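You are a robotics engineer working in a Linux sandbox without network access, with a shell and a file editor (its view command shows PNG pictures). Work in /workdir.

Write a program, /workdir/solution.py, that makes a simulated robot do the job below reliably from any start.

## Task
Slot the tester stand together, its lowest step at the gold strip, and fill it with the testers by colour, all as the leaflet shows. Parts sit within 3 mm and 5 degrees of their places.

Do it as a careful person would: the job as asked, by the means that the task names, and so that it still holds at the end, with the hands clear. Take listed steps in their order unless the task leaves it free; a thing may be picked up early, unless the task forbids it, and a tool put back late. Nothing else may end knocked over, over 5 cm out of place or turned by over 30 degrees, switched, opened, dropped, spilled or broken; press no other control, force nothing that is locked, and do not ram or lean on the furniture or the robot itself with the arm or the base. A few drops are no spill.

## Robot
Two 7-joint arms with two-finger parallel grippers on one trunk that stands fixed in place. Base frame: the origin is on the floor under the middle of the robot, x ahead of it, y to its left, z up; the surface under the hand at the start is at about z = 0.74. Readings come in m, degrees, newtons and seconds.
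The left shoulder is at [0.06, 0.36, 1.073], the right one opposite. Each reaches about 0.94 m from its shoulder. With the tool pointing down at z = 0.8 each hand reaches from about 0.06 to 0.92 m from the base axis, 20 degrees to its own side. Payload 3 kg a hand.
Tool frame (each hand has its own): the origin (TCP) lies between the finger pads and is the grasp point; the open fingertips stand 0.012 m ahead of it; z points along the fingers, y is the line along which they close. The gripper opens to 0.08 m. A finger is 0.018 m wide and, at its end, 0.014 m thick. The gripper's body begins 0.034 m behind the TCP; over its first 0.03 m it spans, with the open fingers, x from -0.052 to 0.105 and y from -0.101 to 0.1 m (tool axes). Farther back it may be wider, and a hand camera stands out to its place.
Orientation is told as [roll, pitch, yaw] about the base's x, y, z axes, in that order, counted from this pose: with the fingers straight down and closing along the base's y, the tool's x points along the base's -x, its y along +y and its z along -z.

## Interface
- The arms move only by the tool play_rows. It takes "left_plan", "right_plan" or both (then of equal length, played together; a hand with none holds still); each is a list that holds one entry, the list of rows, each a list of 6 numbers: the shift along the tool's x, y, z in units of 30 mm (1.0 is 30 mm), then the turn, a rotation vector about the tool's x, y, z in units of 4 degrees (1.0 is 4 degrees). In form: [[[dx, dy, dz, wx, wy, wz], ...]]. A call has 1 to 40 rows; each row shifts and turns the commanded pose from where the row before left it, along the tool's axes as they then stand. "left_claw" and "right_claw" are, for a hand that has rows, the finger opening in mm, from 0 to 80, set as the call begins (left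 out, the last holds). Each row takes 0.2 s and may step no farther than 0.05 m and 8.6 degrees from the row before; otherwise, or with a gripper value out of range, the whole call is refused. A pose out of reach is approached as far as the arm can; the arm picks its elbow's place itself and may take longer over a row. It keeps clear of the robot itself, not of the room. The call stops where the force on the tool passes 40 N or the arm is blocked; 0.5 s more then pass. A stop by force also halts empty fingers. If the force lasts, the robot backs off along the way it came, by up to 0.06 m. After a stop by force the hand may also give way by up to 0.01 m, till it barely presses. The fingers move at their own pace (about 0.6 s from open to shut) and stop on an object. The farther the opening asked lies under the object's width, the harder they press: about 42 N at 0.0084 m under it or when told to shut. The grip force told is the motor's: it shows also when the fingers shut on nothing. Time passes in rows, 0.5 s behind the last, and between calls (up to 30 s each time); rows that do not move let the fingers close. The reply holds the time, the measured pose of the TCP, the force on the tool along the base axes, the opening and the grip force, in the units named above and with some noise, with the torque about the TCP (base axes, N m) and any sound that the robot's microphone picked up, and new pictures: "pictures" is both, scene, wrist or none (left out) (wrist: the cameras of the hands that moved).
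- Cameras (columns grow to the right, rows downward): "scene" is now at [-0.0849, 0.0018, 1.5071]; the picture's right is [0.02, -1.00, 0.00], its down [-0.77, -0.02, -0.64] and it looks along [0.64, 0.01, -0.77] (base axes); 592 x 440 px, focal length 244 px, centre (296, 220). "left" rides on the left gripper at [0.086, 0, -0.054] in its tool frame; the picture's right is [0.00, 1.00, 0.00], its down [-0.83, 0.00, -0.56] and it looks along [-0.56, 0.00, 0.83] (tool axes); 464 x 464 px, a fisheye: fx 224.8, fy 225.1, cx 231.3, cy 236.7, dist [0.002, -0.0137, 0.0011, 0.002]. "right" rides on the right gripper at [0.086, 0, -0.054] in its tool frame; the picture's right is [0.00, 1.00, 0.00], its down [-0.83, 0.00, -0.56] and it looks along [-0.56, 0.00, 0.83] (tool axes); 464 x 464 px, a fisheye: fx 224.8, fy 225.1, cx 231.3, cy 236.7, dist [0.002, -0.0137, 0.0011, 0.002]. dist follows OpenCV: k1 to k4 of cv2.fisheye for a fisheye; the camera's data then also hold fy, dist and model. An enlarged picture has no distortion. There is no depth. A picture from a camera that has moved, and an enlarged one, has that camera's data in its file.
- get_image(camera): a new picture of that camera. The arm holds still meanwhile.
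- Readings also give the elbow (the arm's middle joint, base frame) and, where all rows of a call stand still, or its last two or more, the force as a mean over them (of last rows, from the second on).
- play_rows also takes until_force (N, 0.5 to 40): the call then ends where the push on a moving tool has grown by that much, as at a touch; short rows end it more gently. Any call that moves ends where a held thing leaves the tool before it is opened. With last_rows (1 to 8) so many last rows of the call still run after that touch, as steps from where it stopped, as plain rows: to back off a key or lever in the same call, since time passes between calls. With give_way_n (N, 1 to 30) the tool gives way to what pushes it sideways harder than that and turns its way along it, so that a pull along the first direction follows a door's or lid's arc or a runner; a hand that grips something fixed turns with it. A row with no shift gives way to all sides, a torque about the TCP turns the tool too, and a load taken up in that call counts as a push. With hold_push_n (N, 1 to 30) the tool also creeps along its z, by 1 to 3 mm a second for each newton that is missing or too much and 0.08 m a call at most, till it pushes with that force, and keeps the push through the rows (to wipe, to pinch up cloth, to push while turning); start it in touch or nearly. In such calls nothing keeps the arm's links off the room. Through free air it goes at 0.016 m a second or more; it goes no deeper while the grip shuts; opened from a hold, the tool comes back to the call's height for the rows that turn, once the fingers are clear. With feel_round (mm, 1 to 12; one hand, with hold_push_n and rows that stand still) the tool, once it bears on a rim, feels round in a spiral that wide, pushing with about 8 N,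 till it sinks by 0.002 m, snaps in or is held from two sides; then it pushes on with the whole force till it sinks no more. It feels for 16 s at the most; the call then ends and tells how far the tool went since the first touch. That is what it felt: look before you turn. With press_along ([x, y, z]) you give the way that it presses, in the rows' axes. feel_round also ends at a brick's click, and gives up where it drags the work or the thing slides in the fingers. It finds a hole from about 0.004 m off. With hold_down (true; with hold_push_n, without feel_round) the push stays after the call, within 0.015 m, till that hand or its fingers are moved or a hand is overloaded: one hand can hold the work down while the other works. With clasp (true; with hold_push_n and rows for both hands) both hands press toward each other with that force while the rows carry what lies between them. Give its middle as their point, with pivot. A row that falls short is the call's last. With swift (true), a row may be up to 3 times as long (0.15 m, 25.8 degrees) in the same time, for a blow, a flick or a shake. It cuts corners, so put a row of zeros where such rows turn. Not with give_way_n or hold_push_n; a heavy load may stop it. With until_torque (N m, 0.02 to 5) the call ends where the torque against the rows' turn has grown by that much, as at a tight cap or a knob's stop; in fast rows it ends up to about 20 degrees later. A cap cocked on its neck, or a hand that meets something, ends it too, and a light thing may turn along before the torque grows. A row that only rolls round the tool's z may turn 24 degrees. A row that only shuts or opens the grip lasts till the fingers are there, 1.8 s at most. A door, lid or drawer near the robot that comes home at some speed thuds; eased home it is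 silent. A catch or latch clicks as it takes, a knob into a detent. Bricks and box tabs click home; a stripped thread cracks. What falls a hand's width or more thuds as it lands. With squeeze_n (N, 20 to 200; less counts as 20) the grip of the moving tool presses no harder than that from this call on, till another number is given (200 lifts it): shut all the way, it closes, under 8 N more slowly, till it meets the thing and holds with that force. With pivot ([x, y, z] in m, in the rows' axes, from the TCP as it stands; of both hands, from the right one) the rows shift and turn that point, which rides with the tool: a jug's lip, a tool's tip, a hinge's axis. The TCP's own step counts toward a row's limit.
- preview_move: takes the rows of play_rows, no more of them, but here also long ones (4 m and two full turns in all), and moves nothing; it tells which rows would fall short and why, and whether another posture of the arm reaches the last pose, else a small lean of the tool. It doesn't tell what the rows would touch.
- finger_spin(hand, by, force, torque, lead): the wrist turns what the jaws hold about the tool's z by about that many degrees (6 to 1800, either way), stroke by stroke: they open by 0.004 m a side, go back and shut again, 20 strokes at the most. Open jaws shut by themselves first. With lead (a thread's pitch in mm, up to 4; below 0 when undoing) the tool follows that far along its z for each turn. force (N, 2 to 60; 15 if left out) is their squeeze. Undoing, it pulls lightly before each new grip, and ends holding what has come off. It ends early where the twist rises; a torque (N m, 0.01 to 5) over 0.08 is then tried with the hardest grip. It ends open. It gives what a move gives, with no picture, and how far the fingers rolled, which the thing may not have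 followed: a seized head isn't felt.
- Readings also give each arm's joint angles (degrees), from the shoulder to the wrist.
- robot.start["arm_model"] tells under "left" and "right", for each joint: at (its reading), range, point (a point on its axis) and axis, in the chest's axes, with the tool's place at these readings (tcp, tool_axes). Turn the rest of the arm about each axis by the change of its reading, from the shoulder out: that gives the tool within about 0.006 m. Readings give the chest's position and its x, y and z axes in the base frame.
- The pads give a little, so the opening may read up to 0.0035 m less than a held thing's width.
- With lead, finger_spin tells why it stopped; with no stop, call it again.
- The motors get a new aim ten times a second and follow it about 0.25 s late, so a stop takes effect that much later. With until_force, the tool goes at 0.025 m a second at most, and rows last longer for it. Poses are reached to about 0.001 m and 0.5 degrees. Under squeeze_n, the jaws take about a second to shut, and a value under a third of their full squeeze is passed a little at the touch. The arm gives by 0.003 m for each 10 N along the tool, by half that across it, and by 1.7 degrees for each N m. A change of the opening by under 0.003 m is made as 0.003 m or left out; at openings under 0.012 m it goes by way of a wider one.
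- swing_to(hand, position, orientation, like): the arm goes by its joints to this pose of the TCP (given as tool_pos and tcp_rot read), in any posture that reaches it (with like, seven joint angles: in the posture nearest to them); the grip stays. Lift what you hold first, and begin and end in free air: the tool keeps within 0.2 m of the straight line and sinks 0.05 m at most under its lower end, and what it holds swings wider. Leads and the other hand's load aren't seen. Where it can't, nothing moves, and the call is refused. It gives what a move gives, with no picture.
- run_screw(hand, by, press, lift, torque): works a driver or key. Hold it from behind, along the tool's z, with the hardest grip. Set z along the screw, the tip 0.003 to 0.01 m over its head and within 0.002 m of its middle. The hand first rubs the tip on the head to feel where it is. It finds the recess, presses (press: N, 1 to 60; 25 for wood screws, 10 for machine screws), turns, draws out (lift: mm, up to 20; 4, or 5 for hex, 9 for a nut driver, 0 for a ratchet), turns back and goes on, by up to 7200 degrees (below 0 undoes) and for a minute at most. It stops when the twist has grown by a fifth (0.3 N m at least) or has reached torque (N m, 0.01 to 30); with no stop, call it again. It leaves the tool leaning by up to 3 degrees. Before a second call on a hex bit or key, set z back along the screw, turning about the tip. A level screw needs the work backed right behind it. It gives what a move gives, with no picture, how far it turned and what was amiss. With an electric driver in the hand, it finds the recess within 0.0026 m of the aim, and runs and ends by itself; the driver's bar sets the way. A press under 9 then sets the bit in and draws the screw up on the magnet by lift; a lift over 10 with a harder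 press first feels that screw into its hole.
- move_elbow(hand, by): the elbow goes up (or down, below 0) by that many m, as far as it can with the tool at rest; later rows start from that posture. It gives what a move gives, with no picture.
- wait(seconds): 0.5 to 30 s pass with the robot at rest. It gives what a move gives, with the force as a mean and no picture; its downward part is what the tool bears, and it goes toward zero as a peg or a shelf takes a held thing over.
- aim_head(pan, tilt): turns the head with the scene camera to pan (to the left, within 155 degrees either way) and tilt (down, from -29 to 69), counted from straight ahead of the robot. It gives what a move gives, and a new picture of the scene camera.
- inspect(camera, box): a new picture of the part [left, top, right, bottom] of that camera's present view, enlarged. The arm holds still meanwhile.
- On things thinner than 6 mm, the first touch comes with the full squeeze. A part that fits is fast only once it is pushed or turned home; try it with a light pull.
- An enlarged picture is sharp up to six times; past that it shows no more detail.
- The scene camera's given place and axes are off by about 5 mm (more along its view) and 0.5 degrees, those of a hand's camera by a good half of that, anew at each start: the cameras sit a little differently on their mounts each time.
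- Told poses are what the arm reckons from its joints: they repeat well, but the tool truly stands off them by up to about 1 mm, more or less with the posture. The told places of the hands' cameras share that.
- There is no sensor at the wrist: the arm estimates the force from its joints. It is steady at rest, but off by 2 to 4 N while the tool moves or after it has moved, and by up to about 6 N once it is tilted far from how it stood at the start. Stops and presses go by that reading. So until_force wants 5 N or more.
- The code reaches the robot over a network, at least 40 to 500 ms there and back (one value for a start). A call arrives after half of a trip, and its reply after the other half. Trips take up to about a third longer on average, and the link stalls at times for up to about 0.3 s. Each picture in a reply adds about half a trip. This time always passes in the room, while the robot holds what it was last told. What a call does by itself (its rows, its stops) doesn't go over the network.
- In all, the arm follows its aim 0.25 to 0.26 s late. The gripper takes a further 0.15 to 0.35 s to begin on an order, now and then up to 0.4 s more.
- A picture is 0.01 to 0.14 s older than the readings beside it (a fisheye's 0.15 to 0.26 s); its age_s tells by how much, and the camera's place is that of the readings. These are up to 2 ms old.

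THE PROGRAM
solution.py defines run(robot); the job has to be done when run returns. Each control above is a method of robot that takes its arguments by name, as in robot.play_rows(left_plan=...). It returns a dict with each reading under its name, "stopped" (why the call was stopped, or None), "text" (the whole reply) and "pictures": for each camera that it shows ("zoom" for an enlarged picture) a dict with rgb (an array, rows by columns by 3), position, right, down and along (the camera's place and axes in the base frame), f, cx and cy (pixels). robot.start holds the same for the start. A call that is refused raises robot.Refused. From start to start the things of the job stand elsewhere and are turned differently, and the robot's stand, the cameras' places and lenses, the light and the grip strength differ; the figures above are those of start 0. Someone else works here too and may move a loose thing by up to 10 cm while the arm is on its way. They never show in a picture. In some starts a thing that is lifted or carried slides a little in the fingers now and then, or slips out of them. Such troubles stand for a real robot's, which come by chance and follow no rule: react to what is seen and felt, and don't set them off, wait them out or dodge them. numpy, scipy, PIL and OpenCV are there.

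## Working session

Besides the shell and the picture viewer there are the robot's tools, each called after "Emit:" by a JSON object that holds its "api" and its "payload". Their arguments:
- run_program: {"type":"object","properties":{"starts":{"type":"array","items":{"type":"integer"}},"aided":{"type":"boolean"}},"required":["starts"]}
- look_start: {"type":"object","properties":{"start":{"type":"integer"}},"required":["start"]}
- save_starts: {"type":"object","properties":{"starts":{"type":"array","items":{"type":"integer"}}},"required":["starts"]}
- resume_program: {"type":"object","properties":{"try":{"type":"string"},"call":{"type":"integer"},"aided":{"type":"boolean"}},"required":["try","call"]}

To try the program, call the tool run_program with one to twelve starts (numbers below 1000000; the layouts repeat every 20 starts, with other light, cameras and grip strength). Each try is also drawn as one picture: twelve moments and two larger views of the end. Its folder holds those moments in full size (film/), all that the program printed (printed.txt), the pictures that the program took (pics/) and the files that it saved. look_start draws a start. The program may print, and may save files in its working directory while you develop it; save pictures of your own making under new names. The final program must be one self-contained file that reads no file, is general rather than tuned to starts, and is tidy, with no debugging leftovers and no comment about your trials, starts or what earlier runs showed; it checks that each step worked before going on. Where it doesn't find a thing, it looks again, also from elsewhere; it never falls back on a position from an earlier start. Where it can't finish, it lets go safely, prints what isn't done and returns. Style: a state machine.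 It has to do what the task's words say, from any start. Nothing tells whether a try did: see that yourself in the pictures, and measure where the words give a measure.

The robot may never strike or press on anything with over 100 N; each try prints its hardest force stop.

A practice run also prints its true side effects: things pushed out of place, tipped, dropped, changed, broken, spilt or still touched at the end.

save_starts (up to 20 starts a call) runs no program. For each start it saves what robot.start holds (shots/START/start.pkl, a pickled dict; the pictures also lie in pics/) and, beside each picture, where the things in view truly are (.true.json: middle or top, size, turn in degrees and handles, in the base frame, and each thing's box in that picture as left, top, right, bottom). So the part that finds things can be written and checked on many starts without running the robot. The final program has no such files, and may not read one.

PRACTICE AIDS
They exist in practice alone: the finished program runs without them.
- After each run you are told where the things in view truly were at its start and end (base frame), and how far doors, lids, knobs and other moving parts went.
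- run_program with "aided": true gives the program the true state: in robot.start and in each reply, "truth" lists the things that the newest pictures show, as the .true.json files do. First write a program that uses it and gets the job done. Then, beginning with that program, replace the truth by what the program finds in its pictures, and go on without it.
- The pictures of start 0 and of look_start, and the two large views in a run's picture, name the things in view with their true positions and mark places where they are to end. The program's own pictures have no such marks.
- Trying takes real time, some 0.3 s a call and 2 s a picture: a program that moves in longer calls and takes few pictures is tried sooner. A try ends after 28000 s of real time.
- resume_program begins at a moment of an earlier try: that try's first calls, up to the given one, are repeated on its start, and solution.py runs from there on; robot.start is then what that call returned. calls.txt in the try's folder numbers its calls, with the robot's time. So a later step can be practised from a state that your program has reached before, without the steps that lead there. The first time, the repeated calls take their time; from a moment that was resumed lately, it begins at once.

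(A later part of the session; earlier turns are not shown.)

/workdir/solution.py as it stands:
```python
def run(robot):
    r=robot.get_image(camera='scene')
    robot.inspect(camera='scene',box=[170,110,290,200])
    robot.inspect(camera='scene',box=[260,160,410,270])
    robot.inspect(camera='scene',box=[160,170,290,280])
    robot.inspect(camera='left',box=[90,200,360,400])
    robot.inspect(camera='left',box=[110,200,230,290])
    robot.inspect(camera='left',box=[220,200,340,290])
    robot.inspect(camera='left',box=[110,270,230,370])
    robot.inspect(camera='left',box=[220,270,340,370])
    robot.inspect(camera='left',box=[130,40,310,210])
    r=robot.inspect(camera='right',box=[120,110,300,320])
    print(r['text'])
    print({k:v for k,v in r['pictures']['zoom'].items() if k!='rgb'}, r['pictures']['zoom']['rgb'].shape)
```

View /workdir/tmp/m0.png

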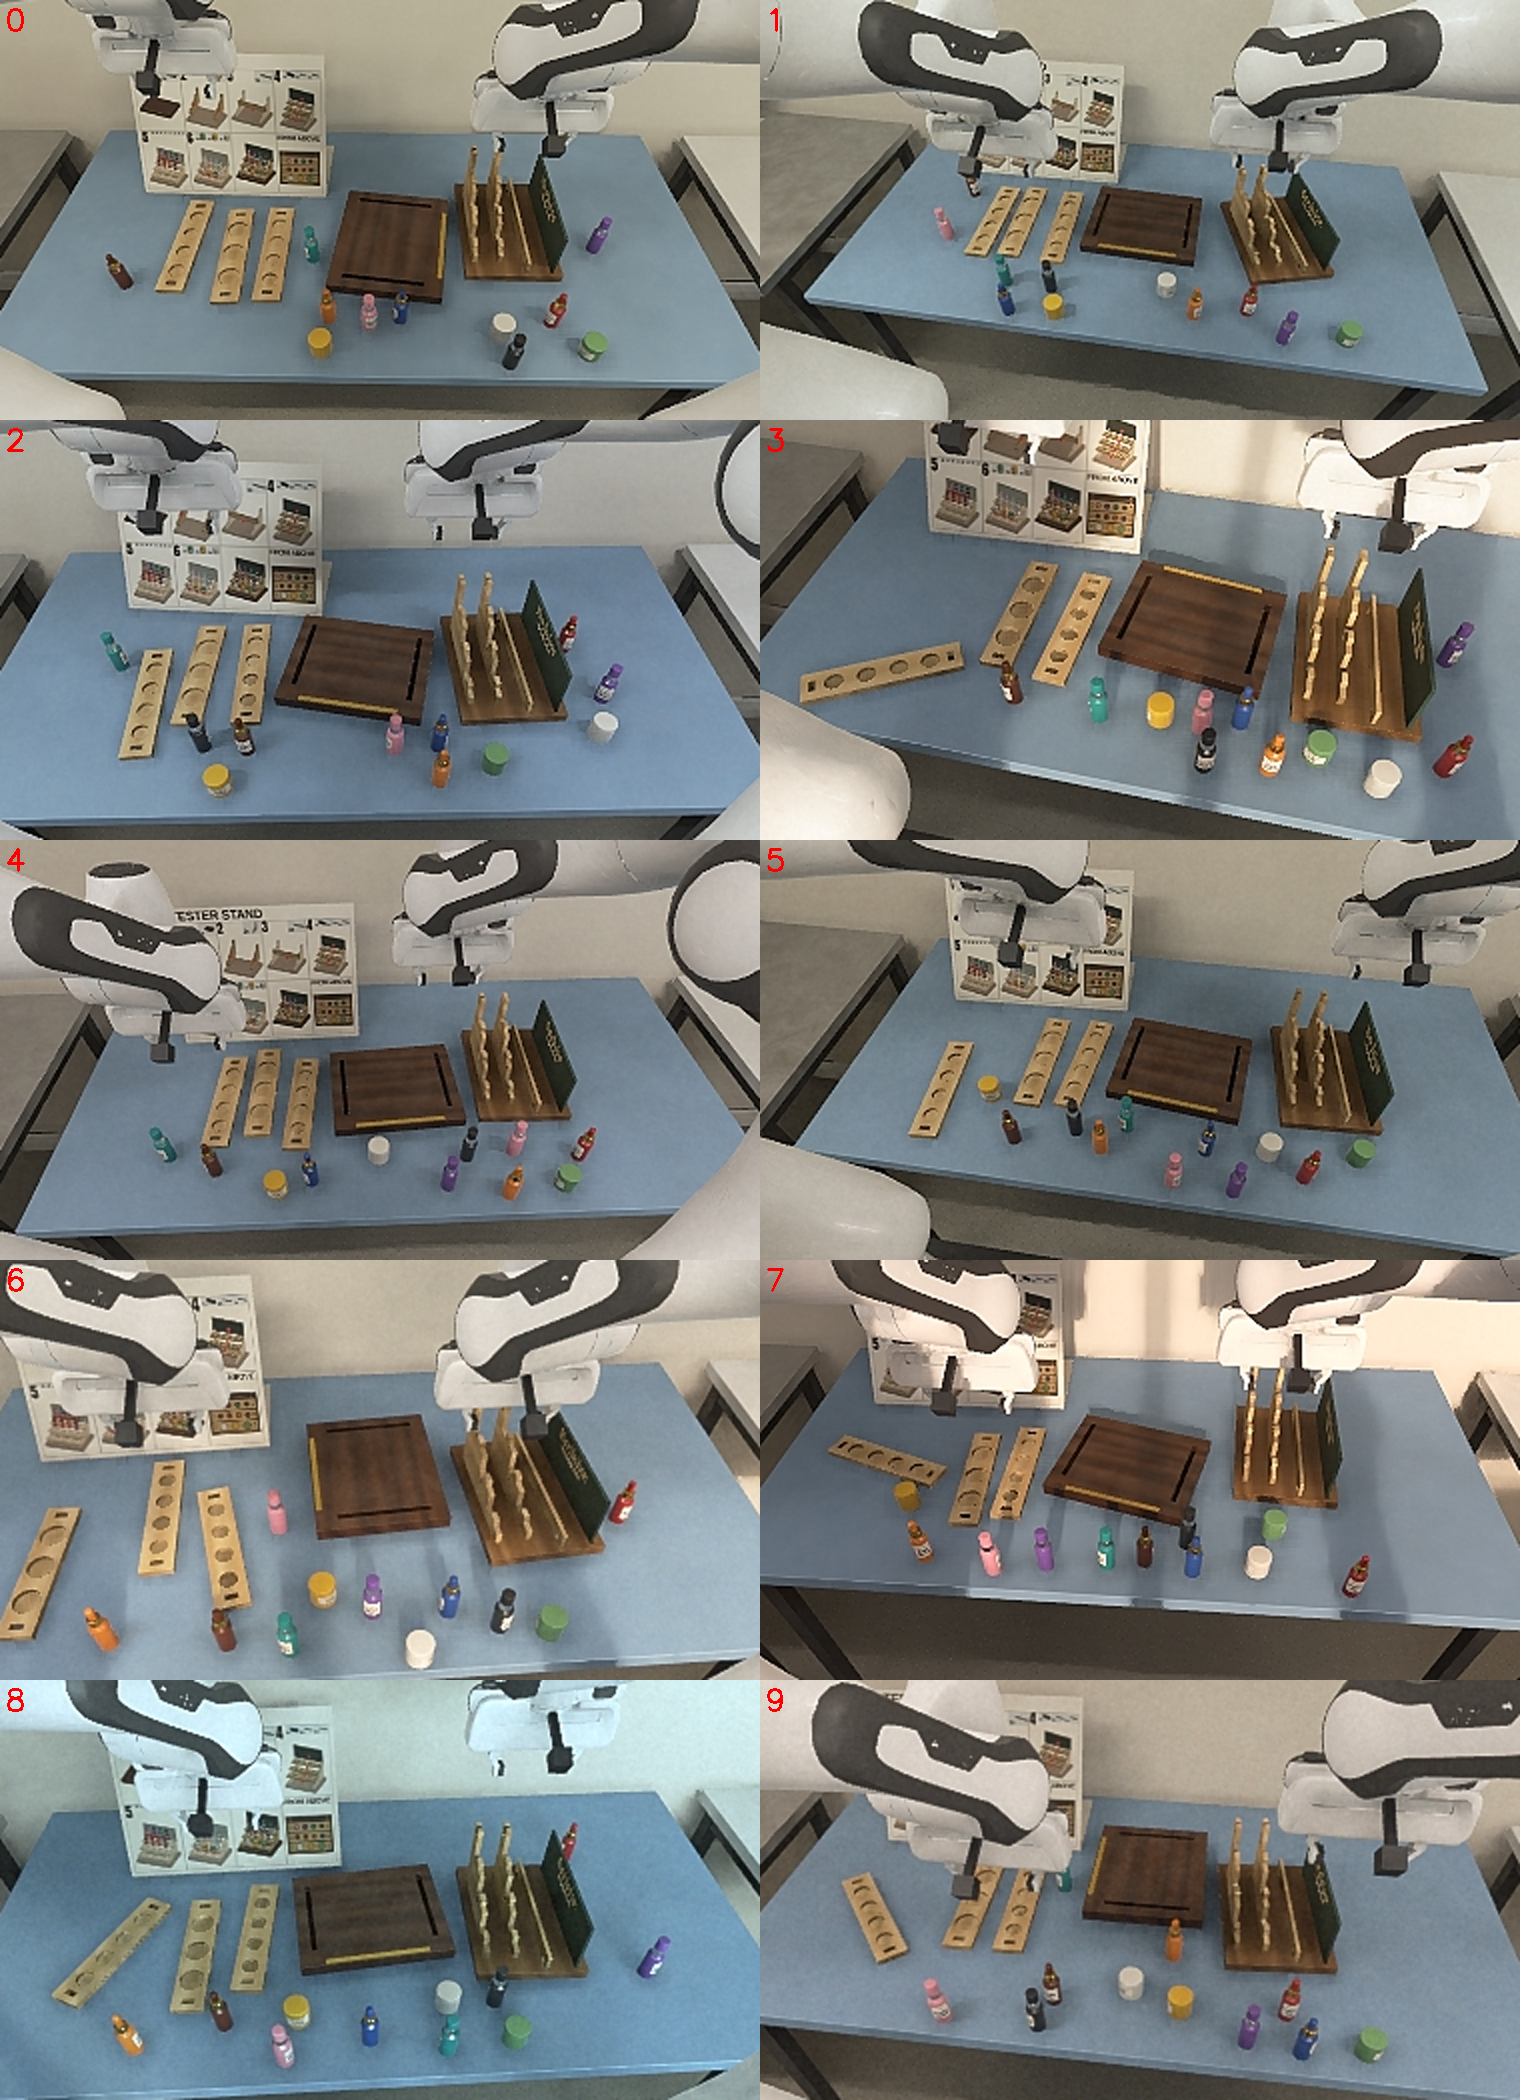

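View /workdir/tmp/m1.png

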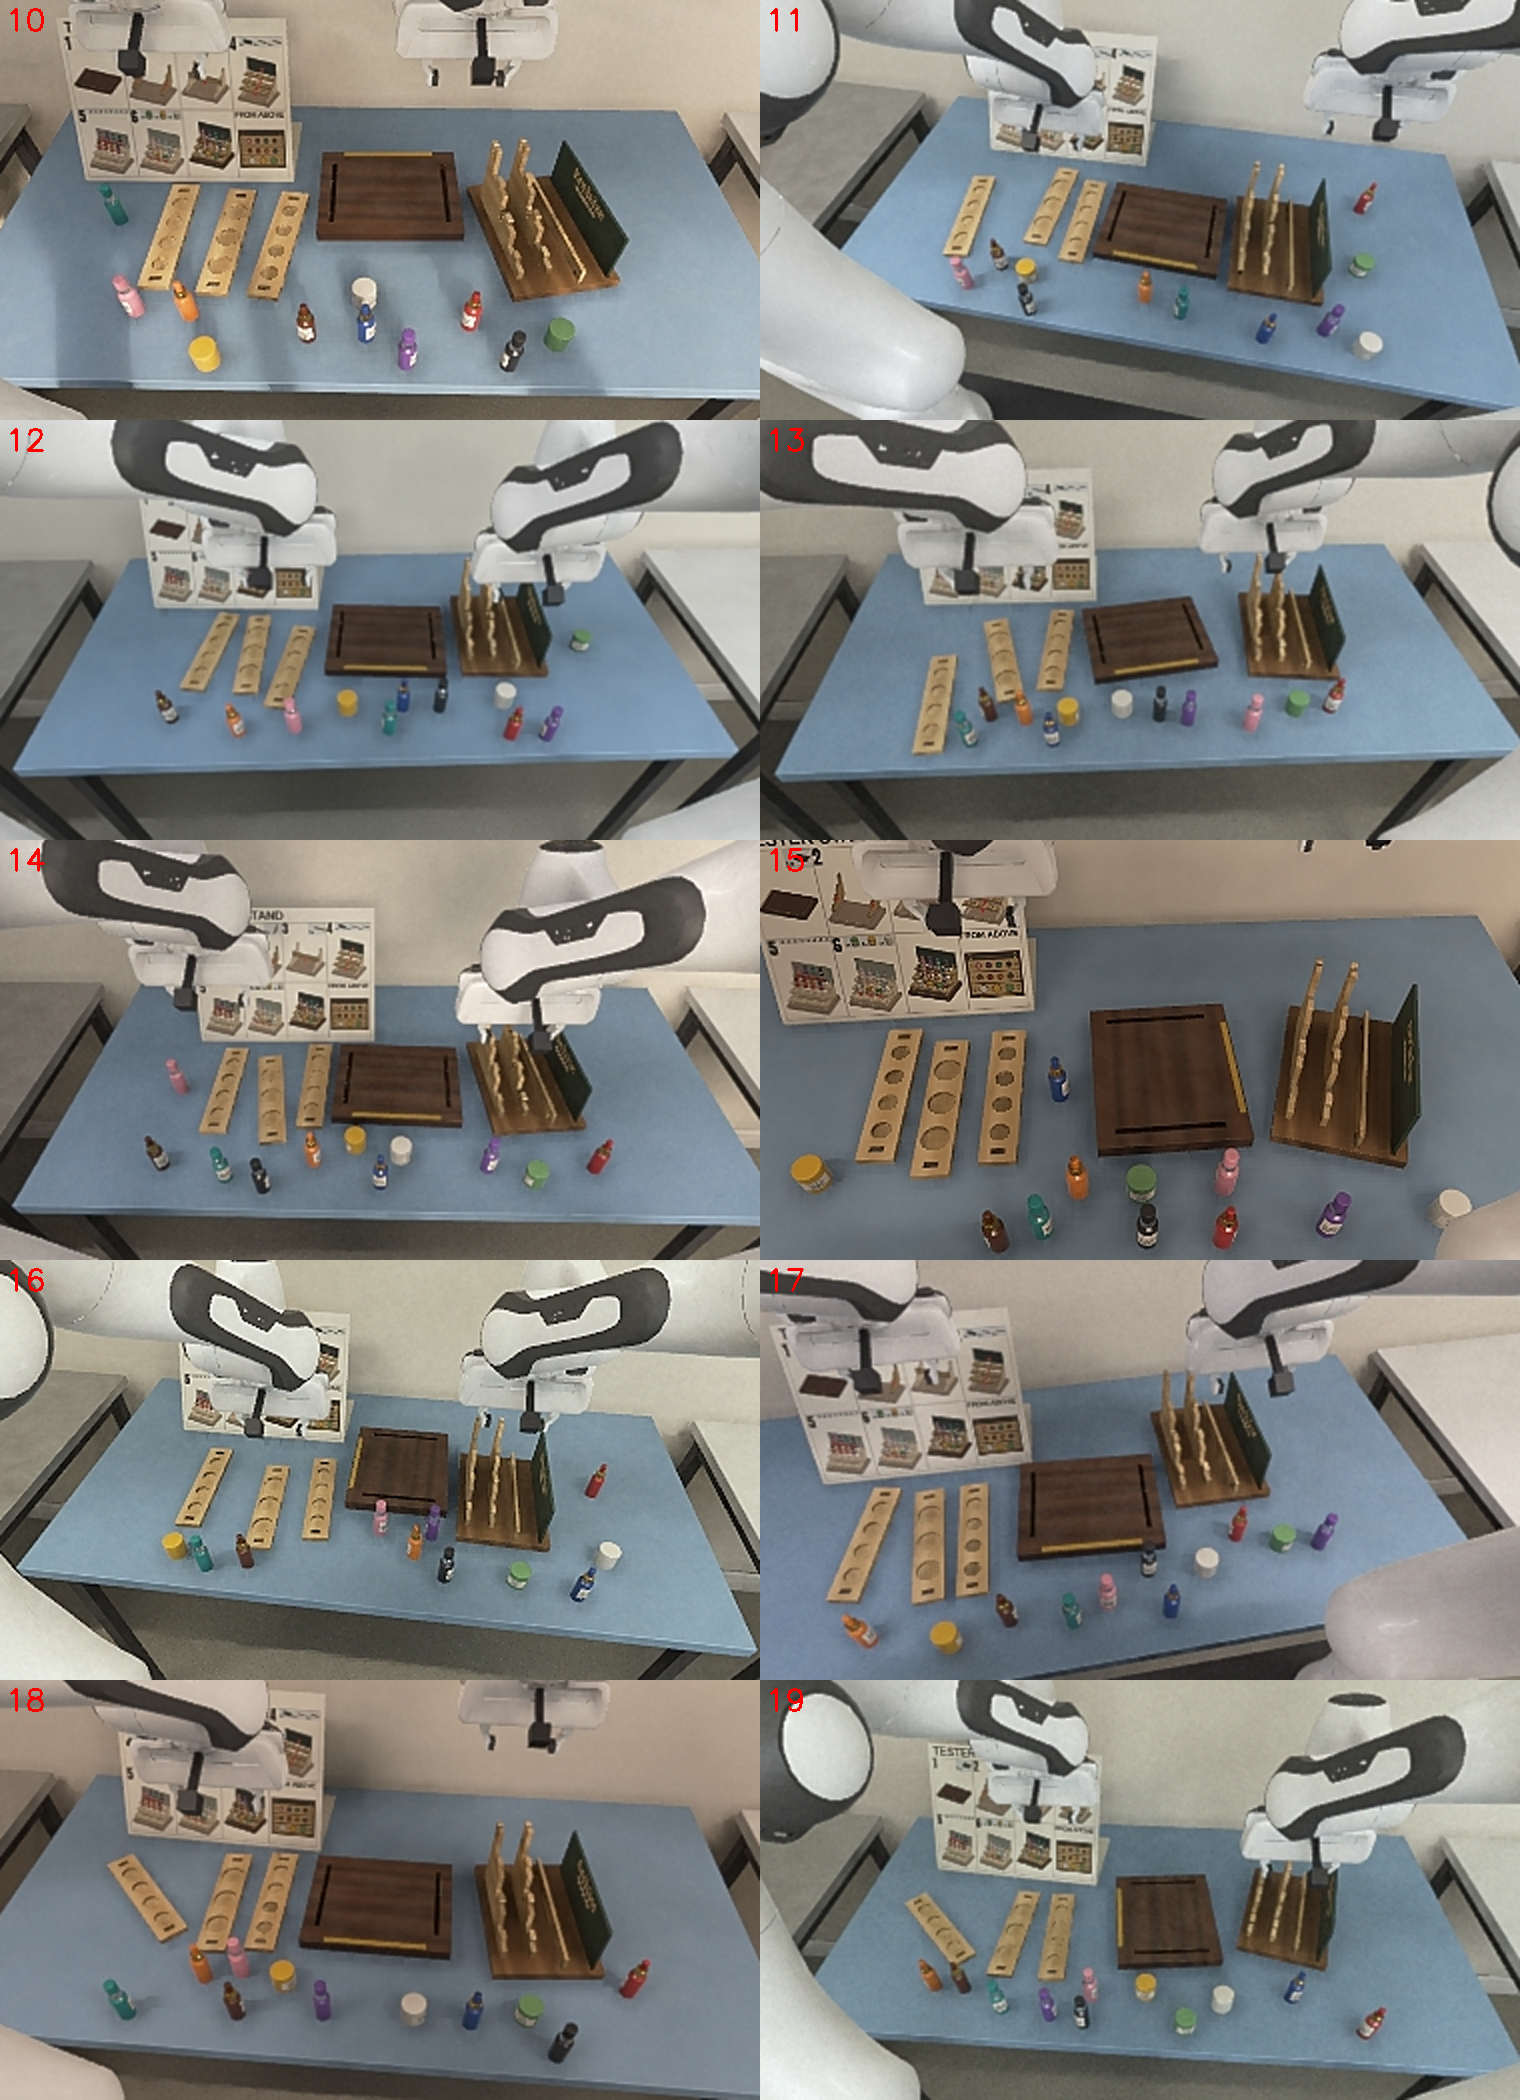

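```bash
cd /workdir; ls -R runs/003_start0; cat runs/003_start0/calls.txt; python3 -c "
import cv2,glob,numpy as np
fs=sorted(glob.glob('runs/003_start0/pics/*zoom*.png'))
ims=[cv2.imread(f) for f in fs]
print([i.shape for i in ims])
ims=[cv2.resize(i,(592,int(592*i.shape[0]/i.shape[1]))) for i in ims]
ims=[np.pad(i,((0,592-i.shape[0]),(0,0),(0,0))) for i in ims]
for k in (3,4,5,6,7): ims[k]=ims[k][::-1,::-1]
while len(ims)%3: ims.append(ims[0]*0)
cv2.imwrite('tmp/a.png',np.vstack([np.hstack(ims[i:i+3]) for i in range(0,len(ims),3)]))
"
```

```text
runs/003_start0:
calls.txt
film
film.png
pics
printed.txt
solution.py

runs/003_start0/film:
00_0s.png
01_0s.png
02_0s.png
03_0s.png
04_0s.png
05_0s.png
06_0s.png
07_0s.png
08_0s.png
09_1s.png
10_1s.png
11_1s.png

runs/003_start0/pics:
000_left.json
000_left.png
000_right.json
000_right.png
000_scene.json
000_scene.png
001_scene.json
001_scene.png
002_zoom.json
002_zoom.png
003_zoom.json
003_zoom.png
004_zoom.json
004_zoom.png
005_zoom.json
005_zoom.png
006_zoom.json
006_zoom.png
007_zoom.json
007_zoom.png
008_zoom.json
008_zoom.png
009_zoom.json
009_zoom.png
010_zoom.json
010_zoom.png
011_zoom.json
011_zoom.png
1 0.1 s get_image
2 0.2 s inspect
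3 0.3 s inspect
4 0.5 s inspect
5 0.6 s inspect
6 0.7 s inspect
7 0.8 s inspect
8 1.0 s inspect
9 1.1 s inspect
10 1.2 s inspect
11 1.4 s inspect
[(440, 592, 3), (440, 592, 3), (440, 592, 3), (464, 464, 3), (464, 464, 3), (464, 464, 3), (464, 464, 3), (464, 464, 3), (464, 464, 3), (464, 464, 3)]
```

View /workdir/tmp/a.png

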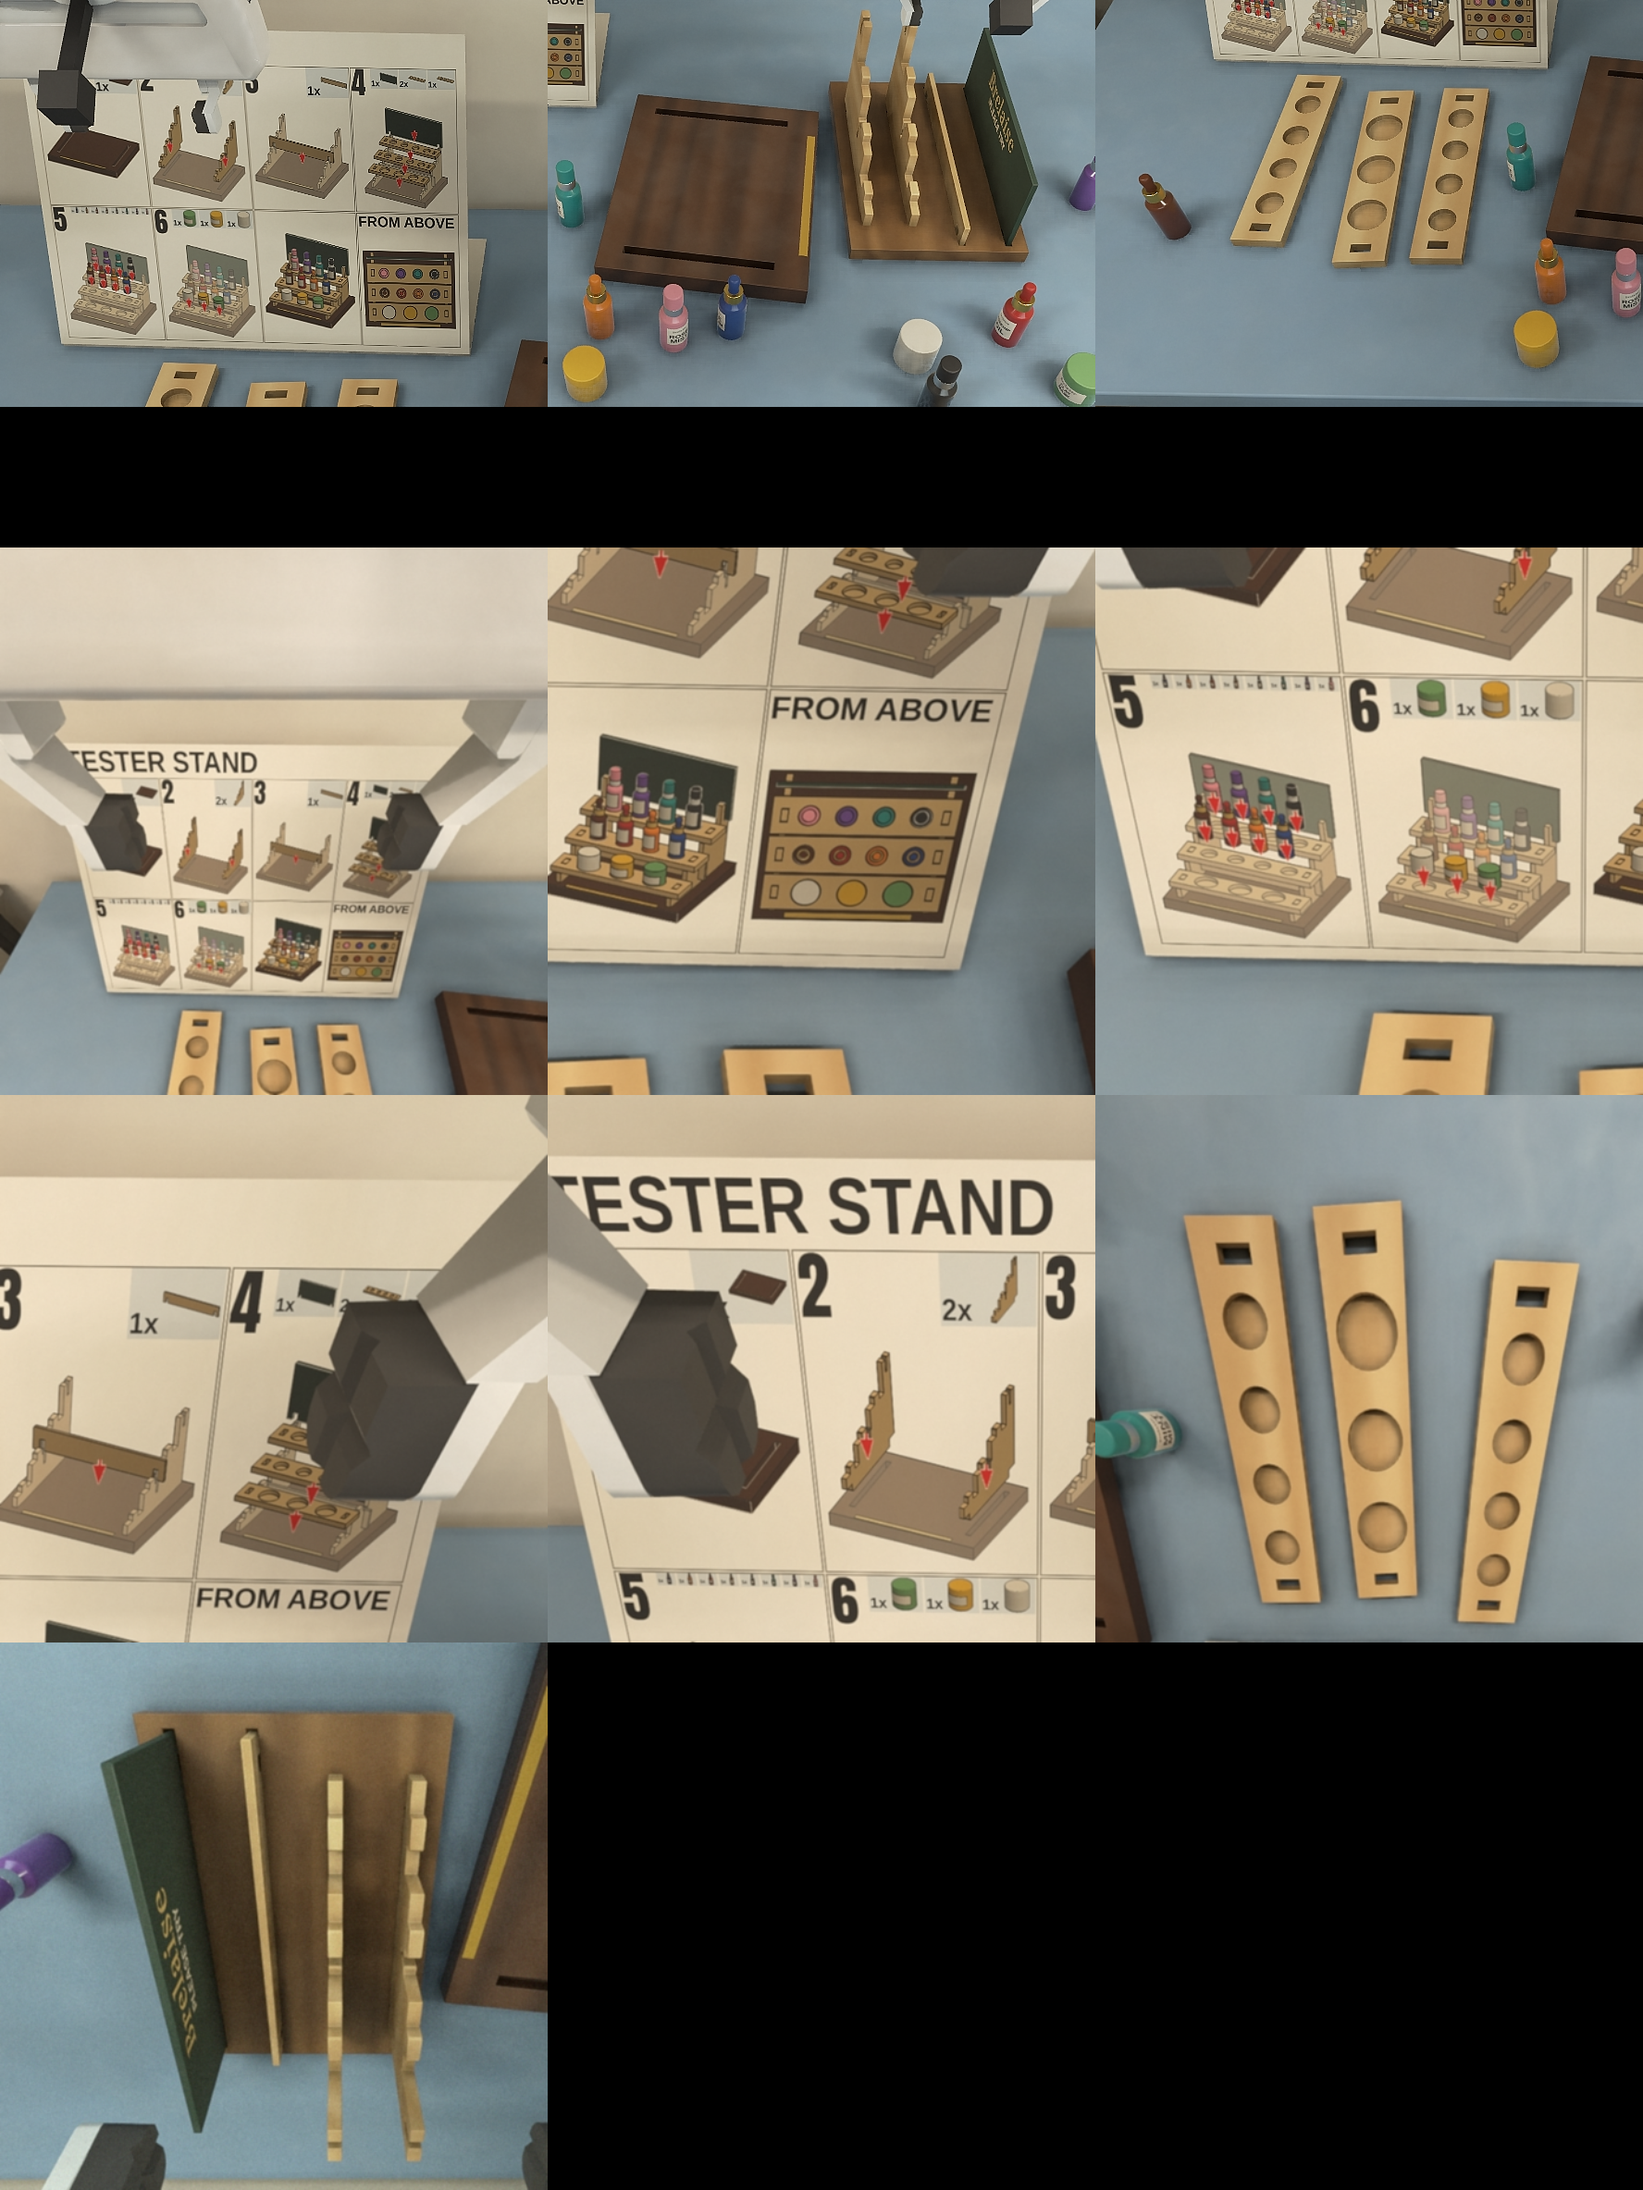

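```bash
cd /workdir; mkdir -p dev; cat > dev/lib0.py <<'E'
import numpy as np, pickle, time
from scipy.spatial.transform import Rotation as Rot
R0=np.diag([-1.,1.,-1.])
def Rz(d): return Rot.from_euler('z',d,degrees=True).as_matrix()
def Ry(d): return Rot.from_euler('y',d,degrees=True).as_matrix()
def Rx(d): return Rot.from_euler('x',d,degrees=True).as_matrix()
class B:
    def __init__(s,robot):
        s.r=robot; s.last=robot.start; s.log=[]
    def pose(s,h):
        return np.array(s.last[h+'_tool_pos']), Rot.from_euler('xyz',s.last[h+'_tcp_rot'],degrees=True).as_matrix()@R0
    def rows(s,h,p1,R1,step=0.04,ang=7):
        p,R=s.pose(h)
        p1=np.array(p1,float)
        if R1 is None: R1=R
        rv=Rot.from_matrix(R.T@R1).as_rotvec()
        n=int(max(1,np.ceil(np.linalg.norm(p1-p)/step),np.ceil(np.degrees(np.linalg.norm(rv))/ang)))
        out=[];d=(p1-p)/n;dR=Rot.from_rotvec(rv/n).as_matrix()
        for i in range(n):
            out.append(list(R.T@d/0.03)+list(np.degrees(rv/n)/4)); R=R@dR
        return [[float(x) for x in r] for r in out]
    def go(s,h,p1,R1=None,claw=None,step=0.04,ang=7,**kw):
        rows=s.rows(h,p1,R1,step,ang)
        while rows:
            a={h+'_plan':[rows[:40]]}; rows=rows[40:]
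            if claw is not None: a[h+'_claw']=claw
            s.last=s.r.play_rows(**a,**kw)
            if s.last['stopped']: break
        p,R=s.pose(h)
        print(h,'->',np.round(p1,4),'at',p,s.last[h+'_tcp_rot'],'F',s.last[h+'_contact_force'],'gap',s.last[h+'_finger_gap'],s.last[h+'_finger_force'],'q',s.last[h+'_joint angles'],s.last['stopped'] or '')
        return s.last
    def claw(s,h,mm,**kw):
        s.last=s.r.play_rows(**{h+'_plan':[[[0]*6]],h+'_claw':mm},**kw)
        print('claw',s.last[h+'_finger_gap'],s.last[h+'_finger_force'],s.last[h+'_tool_pos'],s.last[h+'_contact_force'])
    def look(s,h,target,direction,dist,yaw_hint):
        """put hand camera at target - dist*direction; picture's right = yaw_hint"""
        a=np.array(direction,float);a/=np.linalg.norm(a)
        r=np.array(yaw_hint,float);r-=a*(r@a);r/=np.linalg.norm(r)
        d=np.cross(a,r)
        C=np.array([[0,1,0],[-.8277,0,-.5612],[-.5612,0,.8277]]).T
        R=np.array([r,d,a]).T@C.T
        p=np.array(target)-dist*a-R@np.array([.086,0,-.054])
        return s.go(h,p,R)
    def zoom(s,cam,box,name=None):
        r=s.r.inspect(camera=cam,box=[int(b) for b in box]); s.last=r
        z=r['pictures']['zoom']; print('zoom',name,z['f'],z['cx'],z['cy'])
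        return z
E
cat dev/lib0.py > solution.py; cat >> solution.py <<'E'
def run(robot):
    b=B(robot)
    t=time.time()
    b.go('right',[0.5,-0.3,1.1],R0)
    # leaflet
    b.look('left',[0.76,0.33,0.87],[1,0,-0.7],0.3,[0,1,0])
    robot.get_image(camera='left')
    b.go('left',[0.4,0.4,1.1],R0)
    b.look('left',[0.563,0.26,0.75],[0,0,-1],0.25,[0,1,0])
    b.zoom('left',[112,117,352,357],'shelves')
    b.go('left',[0.4,0.5,1.1],R0)
    for bx in ([205,125,253,160],[235,125,283,160],[235,155,283,190]): b.zoom('scene',bx)
    b.look('right',[0.588,-0.025,0.766],[0,0,-1],0.3,[0,1,0])
    b.zoom('right',[112,117,352,357],'plinth')
    b.go('right',[0.634,-0.2,1.05],Rz(-90)@R0)
    b.go('right',[0.634,-0.05,1.05],Rz(-90)@R0)
    b.look('right',[0.634,-0.19,0.82],[0,-1,-0.8],0.27,[1,0,0])
    b.zoom('right',[112,97,352,337],'cheek')
    p,R=b.pose('right')
    b.go('right',[p[0],p[1],1.05],Rz(-90)@R0)
    b.go('right',[0.65,-0.192,1.0],R0,claw=40)
    b.go('right',[0.655,-0.192,0.92],R0)
    robot.get_image(camera='right')
    b.go('right',[0.72,-0.192,0.92],R0)
    b.go('right',[0.72,-0.192,0.872],R0,step=0.01)
    robot.get_image(camera='right')
    b.claw('right',0)
    b.go('right',[0.72,-0.192,1.05],R0,step=0.02)
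    robot.get_image(camera='right')
    b.go('right',[0.55,-0.1,1.1],R0)
    b.go('left',[0.47,0.3,1.0],Rz(-90)@R0)
    b.look('left',[0.465,-0.1,1.05],[0,-1,0],0.3,[1,0,0])
    b.zoom('left',[132,137,332,337],'cheek')
    print(b.last['text'])
    print(time.time()-t)
E
```

```text
(no output)
```

Emit:
{"api": "run_program", "payload": {"starts": [0]}}

```text
start 0: the program crashed; ended at 7 s after 6 calls; force stops 0; side effects: none; picture: runs/004_start0/film.png
truly, at the start (base frame, m): stand plinth middle [0.588, -0.025, 0.753], turned -7.0 degrees; stepped cheek middle [0.635, -0.192, 0.82], turned 0.0 degrees; stepped cheek middle [0.634, -0.242, 0.82], turned 0.0 degrees; cross brace middle [0.634, -0.292, 0.766], turned 0.0 degrees; header sign middle [0.634, -0.342, 0.801], turned 0.0 degrees; tester pot middle [0.379, -0.223, 0.76], turned 20.0 degrees; tester pot middle [0.343, 0.102, 0.76], turned 78.0 degrees; tester pot middle [0.343, -0.374, 0.76], turned -153.0 degrees; pot shelf middle [0.561, 0.3, 0.746], turned 3.0 degrees; tester dropper middle [0.482, 0.5, 0.784], turned 134.0 degrees; tester dropper middle [0.405, -0.32, 0.784], turned -160.0 degrees; tester dropper middle [0.408, 0.093, 0.784], turned 99.0 degrees; tester dropper middle [0.409, -0.04, 0.784], turned -175.0 degrees; bottle shelf middle [0.566, 0.216, 0.746], turned 0.0 degrees; tester spray middle [0.394, 0.018, 0.784], turned -60.0 degrees; tester spray middle [0.588, -0.447, 0.784], turned 37.0 degrees
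truly, at the end (base frame, m): stand plinth middle [0.588, -0.025, 0.753], turned -7.0 degrees; stepped cheek middle [0.635, -0.192, 0.82], turned 0.0 degrees; stepped cheek middle [0.634, -0.242, 0.82], turned 0.0 degrees; cross brace middle [0.634, -0.292, 0.766], turned 0.0 degrees; header sign middle [0.634, -0.342, 0.801], turned 0.0 degrees; tester pot middle [0.379, -0.223, 0.76], turned 20.0 degrees; tester pot middle [0.343, 0.102, 0.76], turned 78.0 degrees; tester pot middle [0.343, -0.374, 0.76], turned -153.0 degrees; pot shelf middle [0.561, 0.3, 0.746], turned 3.0 degrees; tester dropper middle [0.482, 0.5, 0.784], turned 134.0 degrees; tester dropper middle [0.405, -0.32, 0.784], turned -160.0 degrees; tester dropper middle [0.408, 0.093, 0.784], turned 99.0 degrees; tester dropper middle [0.409, -0.04, 0.784], turned -175.0 degrees; bottle shelf middle [0.566, 0.216, 0.746], turned 0.0 degrees; tester spray middle [0.394, 0.018, 0.784], turned -60.0 degrees; tester spray middle [0.588, -0.447, 0.784], turned 37.0 degrees
right -> [ 0.5 -0.3  1.1] at [ 0.4998 -0.2995  1.0989] [0.1, -0.1, 0.0] F [0.6, 1.0, -1.0] gap 0.0799 0.0 q [6.4, -19.3, 1.3, 135.1, 0.6, 64.1, 7.4] 
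left -> [0.6138 0.33   1.0222] at [0.6138 0.3307 1.0226] [0.0, -20.9, 0.1] F [-0.1, -0.1, 1.6] gap 0.0799 0.0 q [3.4, -3.0, -0.3, 137.1, -2.7, 25.1, 5.5] 
left -> [0.4 0.4 1.1] at [0.3999 0.4001 1.0998] [0.2, -0.2, -0.2] F [0.0, 0.9, 0.2] gap 0.0799 0.1 q [-0.8, -39.1, -5.1, 150.4, -3.6, 68.4, -3.6] 
left -> [0.6039 0.26   0.907 ] at [0.6032 0.2591 0.9069] [-0.2, 34.5, -0.1] F [-0.8, 0.6, 2.3] gap 0.0799 0.0 q [6.6, 32.8, 2.5, 94.6, 3.9, 86.8, 7.6] 
zoom shelves 346.9 230.1 231.1
Traceback (most recent call last):
  File "solution.py", line 58, in run
    b.go('left',[0.4,0.5,1.1],R0)
    ~~~~^^^^^^^^^^^^^^^^^^^^^^^^^
  File "solution.py", line 23, in go
    rows=s.rows(h,p1,R1,step,ang)
  File "solution.py", line 13, in rows
    p,R=s.pose(h)
        ~~~~~~^^^
  File "solution.py", line 11, in pose
    return np.array(s.last[h+'_tool_pos']), Rot.from_euler('xyz',s.last[h+'_tcp_rot'],degrees=True).as_matrix()@R0
                    ~~~~~~^^^^^^^^^^^^^^^
KeyError: 'left_tool_pos'
```

```bash
cd /workdir; sed -i 's/box=\[int(b) for b in box\]); s.last=r/box=[int(b) for b in box])/' dev/lib0.py solution.py
cat > dev/mont.py <<'E'
import sys,cv2,glob,numpy as np
# usage: mont.py out cols size files...
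out,cols,size=sys.argv[1],int(sys.argv[2]),int(sys.argv[3])
ims=[]
for f in sys.argv[4:]:
    rot=f.endswith(':r'); f=f[:-2] if rot else f
    i=cv2.imread(f)
    if rot: i=np.ascontiguousarray(i[::-1,::-1])
    i=cv2.resize(i,(size,int(size*i.shape[0]/i.shape[1])),interpolation=cv2.INTER_AREA if size<i.shape[1] else cv2.INTER_CUBIC)
    cv2.putText(i,f.split('/')[-1][:-4],(3,14),0,0.45,(0,0,255),1)
    ims.append(i)
rows=[]
for k in range(0,len(ims),cols):
    r=ims[k:k+cols];h=max(i.shape[0] for i in r)
    r=[np.pad(i,((0,h-i.shape[0]),(0,0),(0,0))) for i in r]
    while len(r)<cols: r.append(r[0]*0)
    rows.append(np.hstack(r))
cv2.imwrite(out,np.vstack(rows))
E
```

```text
(no output)
```

Emit:
{"api": "run_program", "payload": {"starts": [0]}}

```text
start 0: the program ran to its end; ended at 38 s after 30 calls; force stops 0; side effects: stand cheek is still touched; picture: runs/005_start0/film.png
truly, at the start (base frame, m): stand plinth middle [0.588, -0.025, 0.753], turned -7.0 degrees; stepped cheek middle [0.635, -0.192, 0.82], turned 0.0 degrees; stepped cheek middle [0.634, -0.242, 0.82], turned 0.0 degrees; cross brace middle [0.634, -0.292, 0.766], turned 0.0 degrees; header sign middle [0.634, -0.342, 0.801], turned 0.0 degrees; tester pot middle [0.379, -0.223, 0.76], turned 20.0 degrees; tester pot middle [0.343, 0.102, 0.76], turned 78.0 degrees; tester pot middle [0.343, -0.374, 0.76], turned -153.0 degrees; pot shelf middle [0.561, 0.3, 0.746], turned 3.0 degrees; tester dropper middle [0.482, 0.5, 0.784], turned 134.0 degrees; tester dropper middle [0.405, -0.32, 0.784], turned -160.0 degrees; tester dropper middle [0.408, 0.093, 0.784], turned 99.0 degrees; tester dropper middle [0.409, -0.04, 0.784], turned -175.0 degrees; bottle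 shelf middle [0.566, 0.216, 0.746], turned 0.0 degrees; tester spray middle [0.394, 0.018, 0.784], turned -60.0 degrees; tester spray middle [0.588, -0.447, 0.784], turned 37.0 degrees
truly, at the end (base frame, m): stand plinth middle [0.588, -0.025, 0.753], turned -7.0 degrees; stepped cheek middle [0.464, -0.1, 1.051], turned 0.0 degrees; stepped cheek middle [0.634, -0.242, 0.82], turned 0.0 degrees; cross brace middle [0.634, -0.292, 0.766], turned 0.0 degrees; header sign middle [0.634, -0.342, 0.801], turned 0.0 degrees; tester pot middle [0.379, -0.223, 0.76], turned 20.0 degrees; tester pot middle [0.343, 0.102, 0.76], turned 78.0 degrees; tester pot middle [0.343, -0.374, 0.76], turned -153.0 degrees; pot shelf middle [0.561, 0.3, 0.746], turned 3.0 degrees; tester dropper middle [0.482, 0.5, 0.784], turned 134.0 degrees; tester dropper middle [0.405, -0.32, 0.784], turned -160.0 degrees; tester dropper middle [0.408, 0.093, 0.784], turned 99.0 degrees; tester dropper middle [0.409, -0.04, 0.784], turned -175.0 degrees; bottle shelf middle [0.566, 0.216, 0.746], turned 0.0 degrees; tester spray middle [0.394, 0.018, 0.784], turned -60.0 degrees; tester spray middle [0.588, -0.447, 0.784], turned 37.0 degrees
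6352 -0.0775  0.9626] [0.1, -17.2, -89.9] F [-0.2, -0.4, -0.5] gap 0.0799 0.0 q [53.7, 29.7, -28.0, 96.7, -1.9, 64.7, 118.9] 
zoom cheek 330.7 230.1 278.2
right -> [ 0.6352 -0.0775  1.05  ] at [ 0.6341 -0.0768  1.0499] [0.0, -0.2, -90.1] F [0.1, 0.5, -0.7] gap 0.0799 0.1 q [48.8, 18.6, -25.5, 98.9, 8.5, 64.5, 110.9] 
right -> [ 0.65  -0.192  1.   ] at [ 0.6506 -0.1922  0.9988] [0.4, 0.1, 0.2] F [-1.3, 0.5, 0.0] gap 0.04 0.1 q [31.4, 16.0, -16.8, 109.2, 6.0, 55.7, 11.6] 
right -> [ 0.655 -0.192  0.92 ] at [ 0.655 -0.192  0.92 ] [-0.1, 0.1, 0.0] F [0.7, -1.3, 0.5] gap 0.04 0.1 q [32.4, 23.4, -17.6, 111.4, 9.3, 46.7, 9.7] 
right -> [ 0.72  -0.192  0.92 ] at [ 0.7198 -0.1929  0.9209] [-0.1, 0.2, 0.0] F [-0.8, -0.1, 0.1] gap 0.04 0.0 q [28.2, 33.4, -16.4, 94.9, 11.1, 53.4, 7.7] 
right -> [ 0.72  -0.192  0.872] at [ 0.7206 -0.1915  0.8718] [-0.1, -0.4, 0.0] F [-0.6, -0.5, 1.3] gap 0.04 0.1 q [27.5, 37.6, -15.2, 95.9, 12.2, 47.7, 7.2] 
claw 0.0086 42.0 [0.7204, -0.1915, 0.8716] [-0.3, -0.4, 1.2]
right -> [ 0.72  -0.192  1.05 ] at [ 0.7203 -0.1926  1.0499] [-0.1, -0.1, 0.0] F [0.5, 0.1, -1.5] gap 0.0086 42.3 q [27.9, 25.4, -16.7, 87.7, 7.5, 68.0, 9.9] 
right -> [ 0.55 -0.1   1.1 ] at [ 0.55   -0.1002  1.1009] [0.3, 0.1, 0.0] F [0.3, 0.0, -1.4] gap 0.0086 41.5 q [38.8, -0.1, -11.0, 114.1, 0.3, 65.9, 27.7] 
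left -> [0.47 0.3  1.  ] at [0.4712 0.301  0.9998] [-0.1, 0.1, -90.1] F [-0.8, 0.7, 1.0] gap 0.0799 0.0 q [21.2, -17.7, -13.1, 148.6, -5.4, 48.9, -77.8] 
left -> [0.465  0.107  1.0909] at [0.4649 0.1067 1.0918] [0.8, -55.8, -90.3] F [-0.1, -0.2, 1.4] gap 0.0799 0.0 q [48.8, -20.9, -28.3, 145.3, 61.4, 48.4, -110.8] 
zoom cheek 449.9 230.0 231.1
time_s: 38.3
left_tool_pos: [0.4649, 0.1067, 1.0918]
left_tcp_rot: [0.8, -55.8, -90.3]
left_contact_force: [-0.1, -0.2, 1.4]
left_wrist_torque: [-0.05, -0.06, -0.1]
left_finger_gap: 0.0799
left_finger_force: 0.0
left_joint angles: [48.8, -20.9, -28.3, 145.3, 61.4, 48.4, -110.8]
left_elbow: [0.06, 0.42, 1.3942]
right_tool_pos: [0.5503, -0.1002, 1.101]
right_tcp_rot: [0.3, 0.1, 0.0]
right_contact_force: [0.2, 0.0, -0.5]
right_wrist_torque: [-0.02, -0.04, 0.07]
right_finger_gap: 0.0086
right_finger_force: 41.7
right_joint angles: [38.8, 0.0, -11.0, 114.1, 0.4, 65.9, 27.7]
right_elbow: [0.1331, -0.3221, 1.3891]
left joints allow a turn about the tool's z of: [180.0, -230.0]
chest position: [-0.0001, -0.0, 1.073]
chest axes: [[1.0, 0.0, 0.0], [0.0, 1.0, -0.0001], [0.0, 0.0001, 1.0]]
head pan, tilt: [1.3, 50.2]
50.55204129219055
```

```bash
cd /workdir; ls runs/005_start0/pics/*.png; P=runs/005_start0/pics; python3 dev/mont.py tmp/a.png 3 520 $(ls $P/*.png | grep -v 000_)
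```

```text
runs/005_start0/pics/000_left.png
runs/005_start0/pics/000_right.png
runs/005_start0/pics/000_scene.png
runs/005_start0/pics/003_left.png
runs/005_start0/pics/007_zoom.png
runs/005_start0/pics/009_zoom.png
runs/005_start0/pics/010_zoom.png
runs/005_start0/pics/011_zoom.png
runs/005_start0/pics/014_zoom.png
runs/005_start0/pics/019_zoom.png
runs/005_start0/pics/024_right.png
runs/005_start0/pics/027_right.png
runs/005_start0/pics/031_right.png
runs/005_start0/pics/036_zoom.png
```

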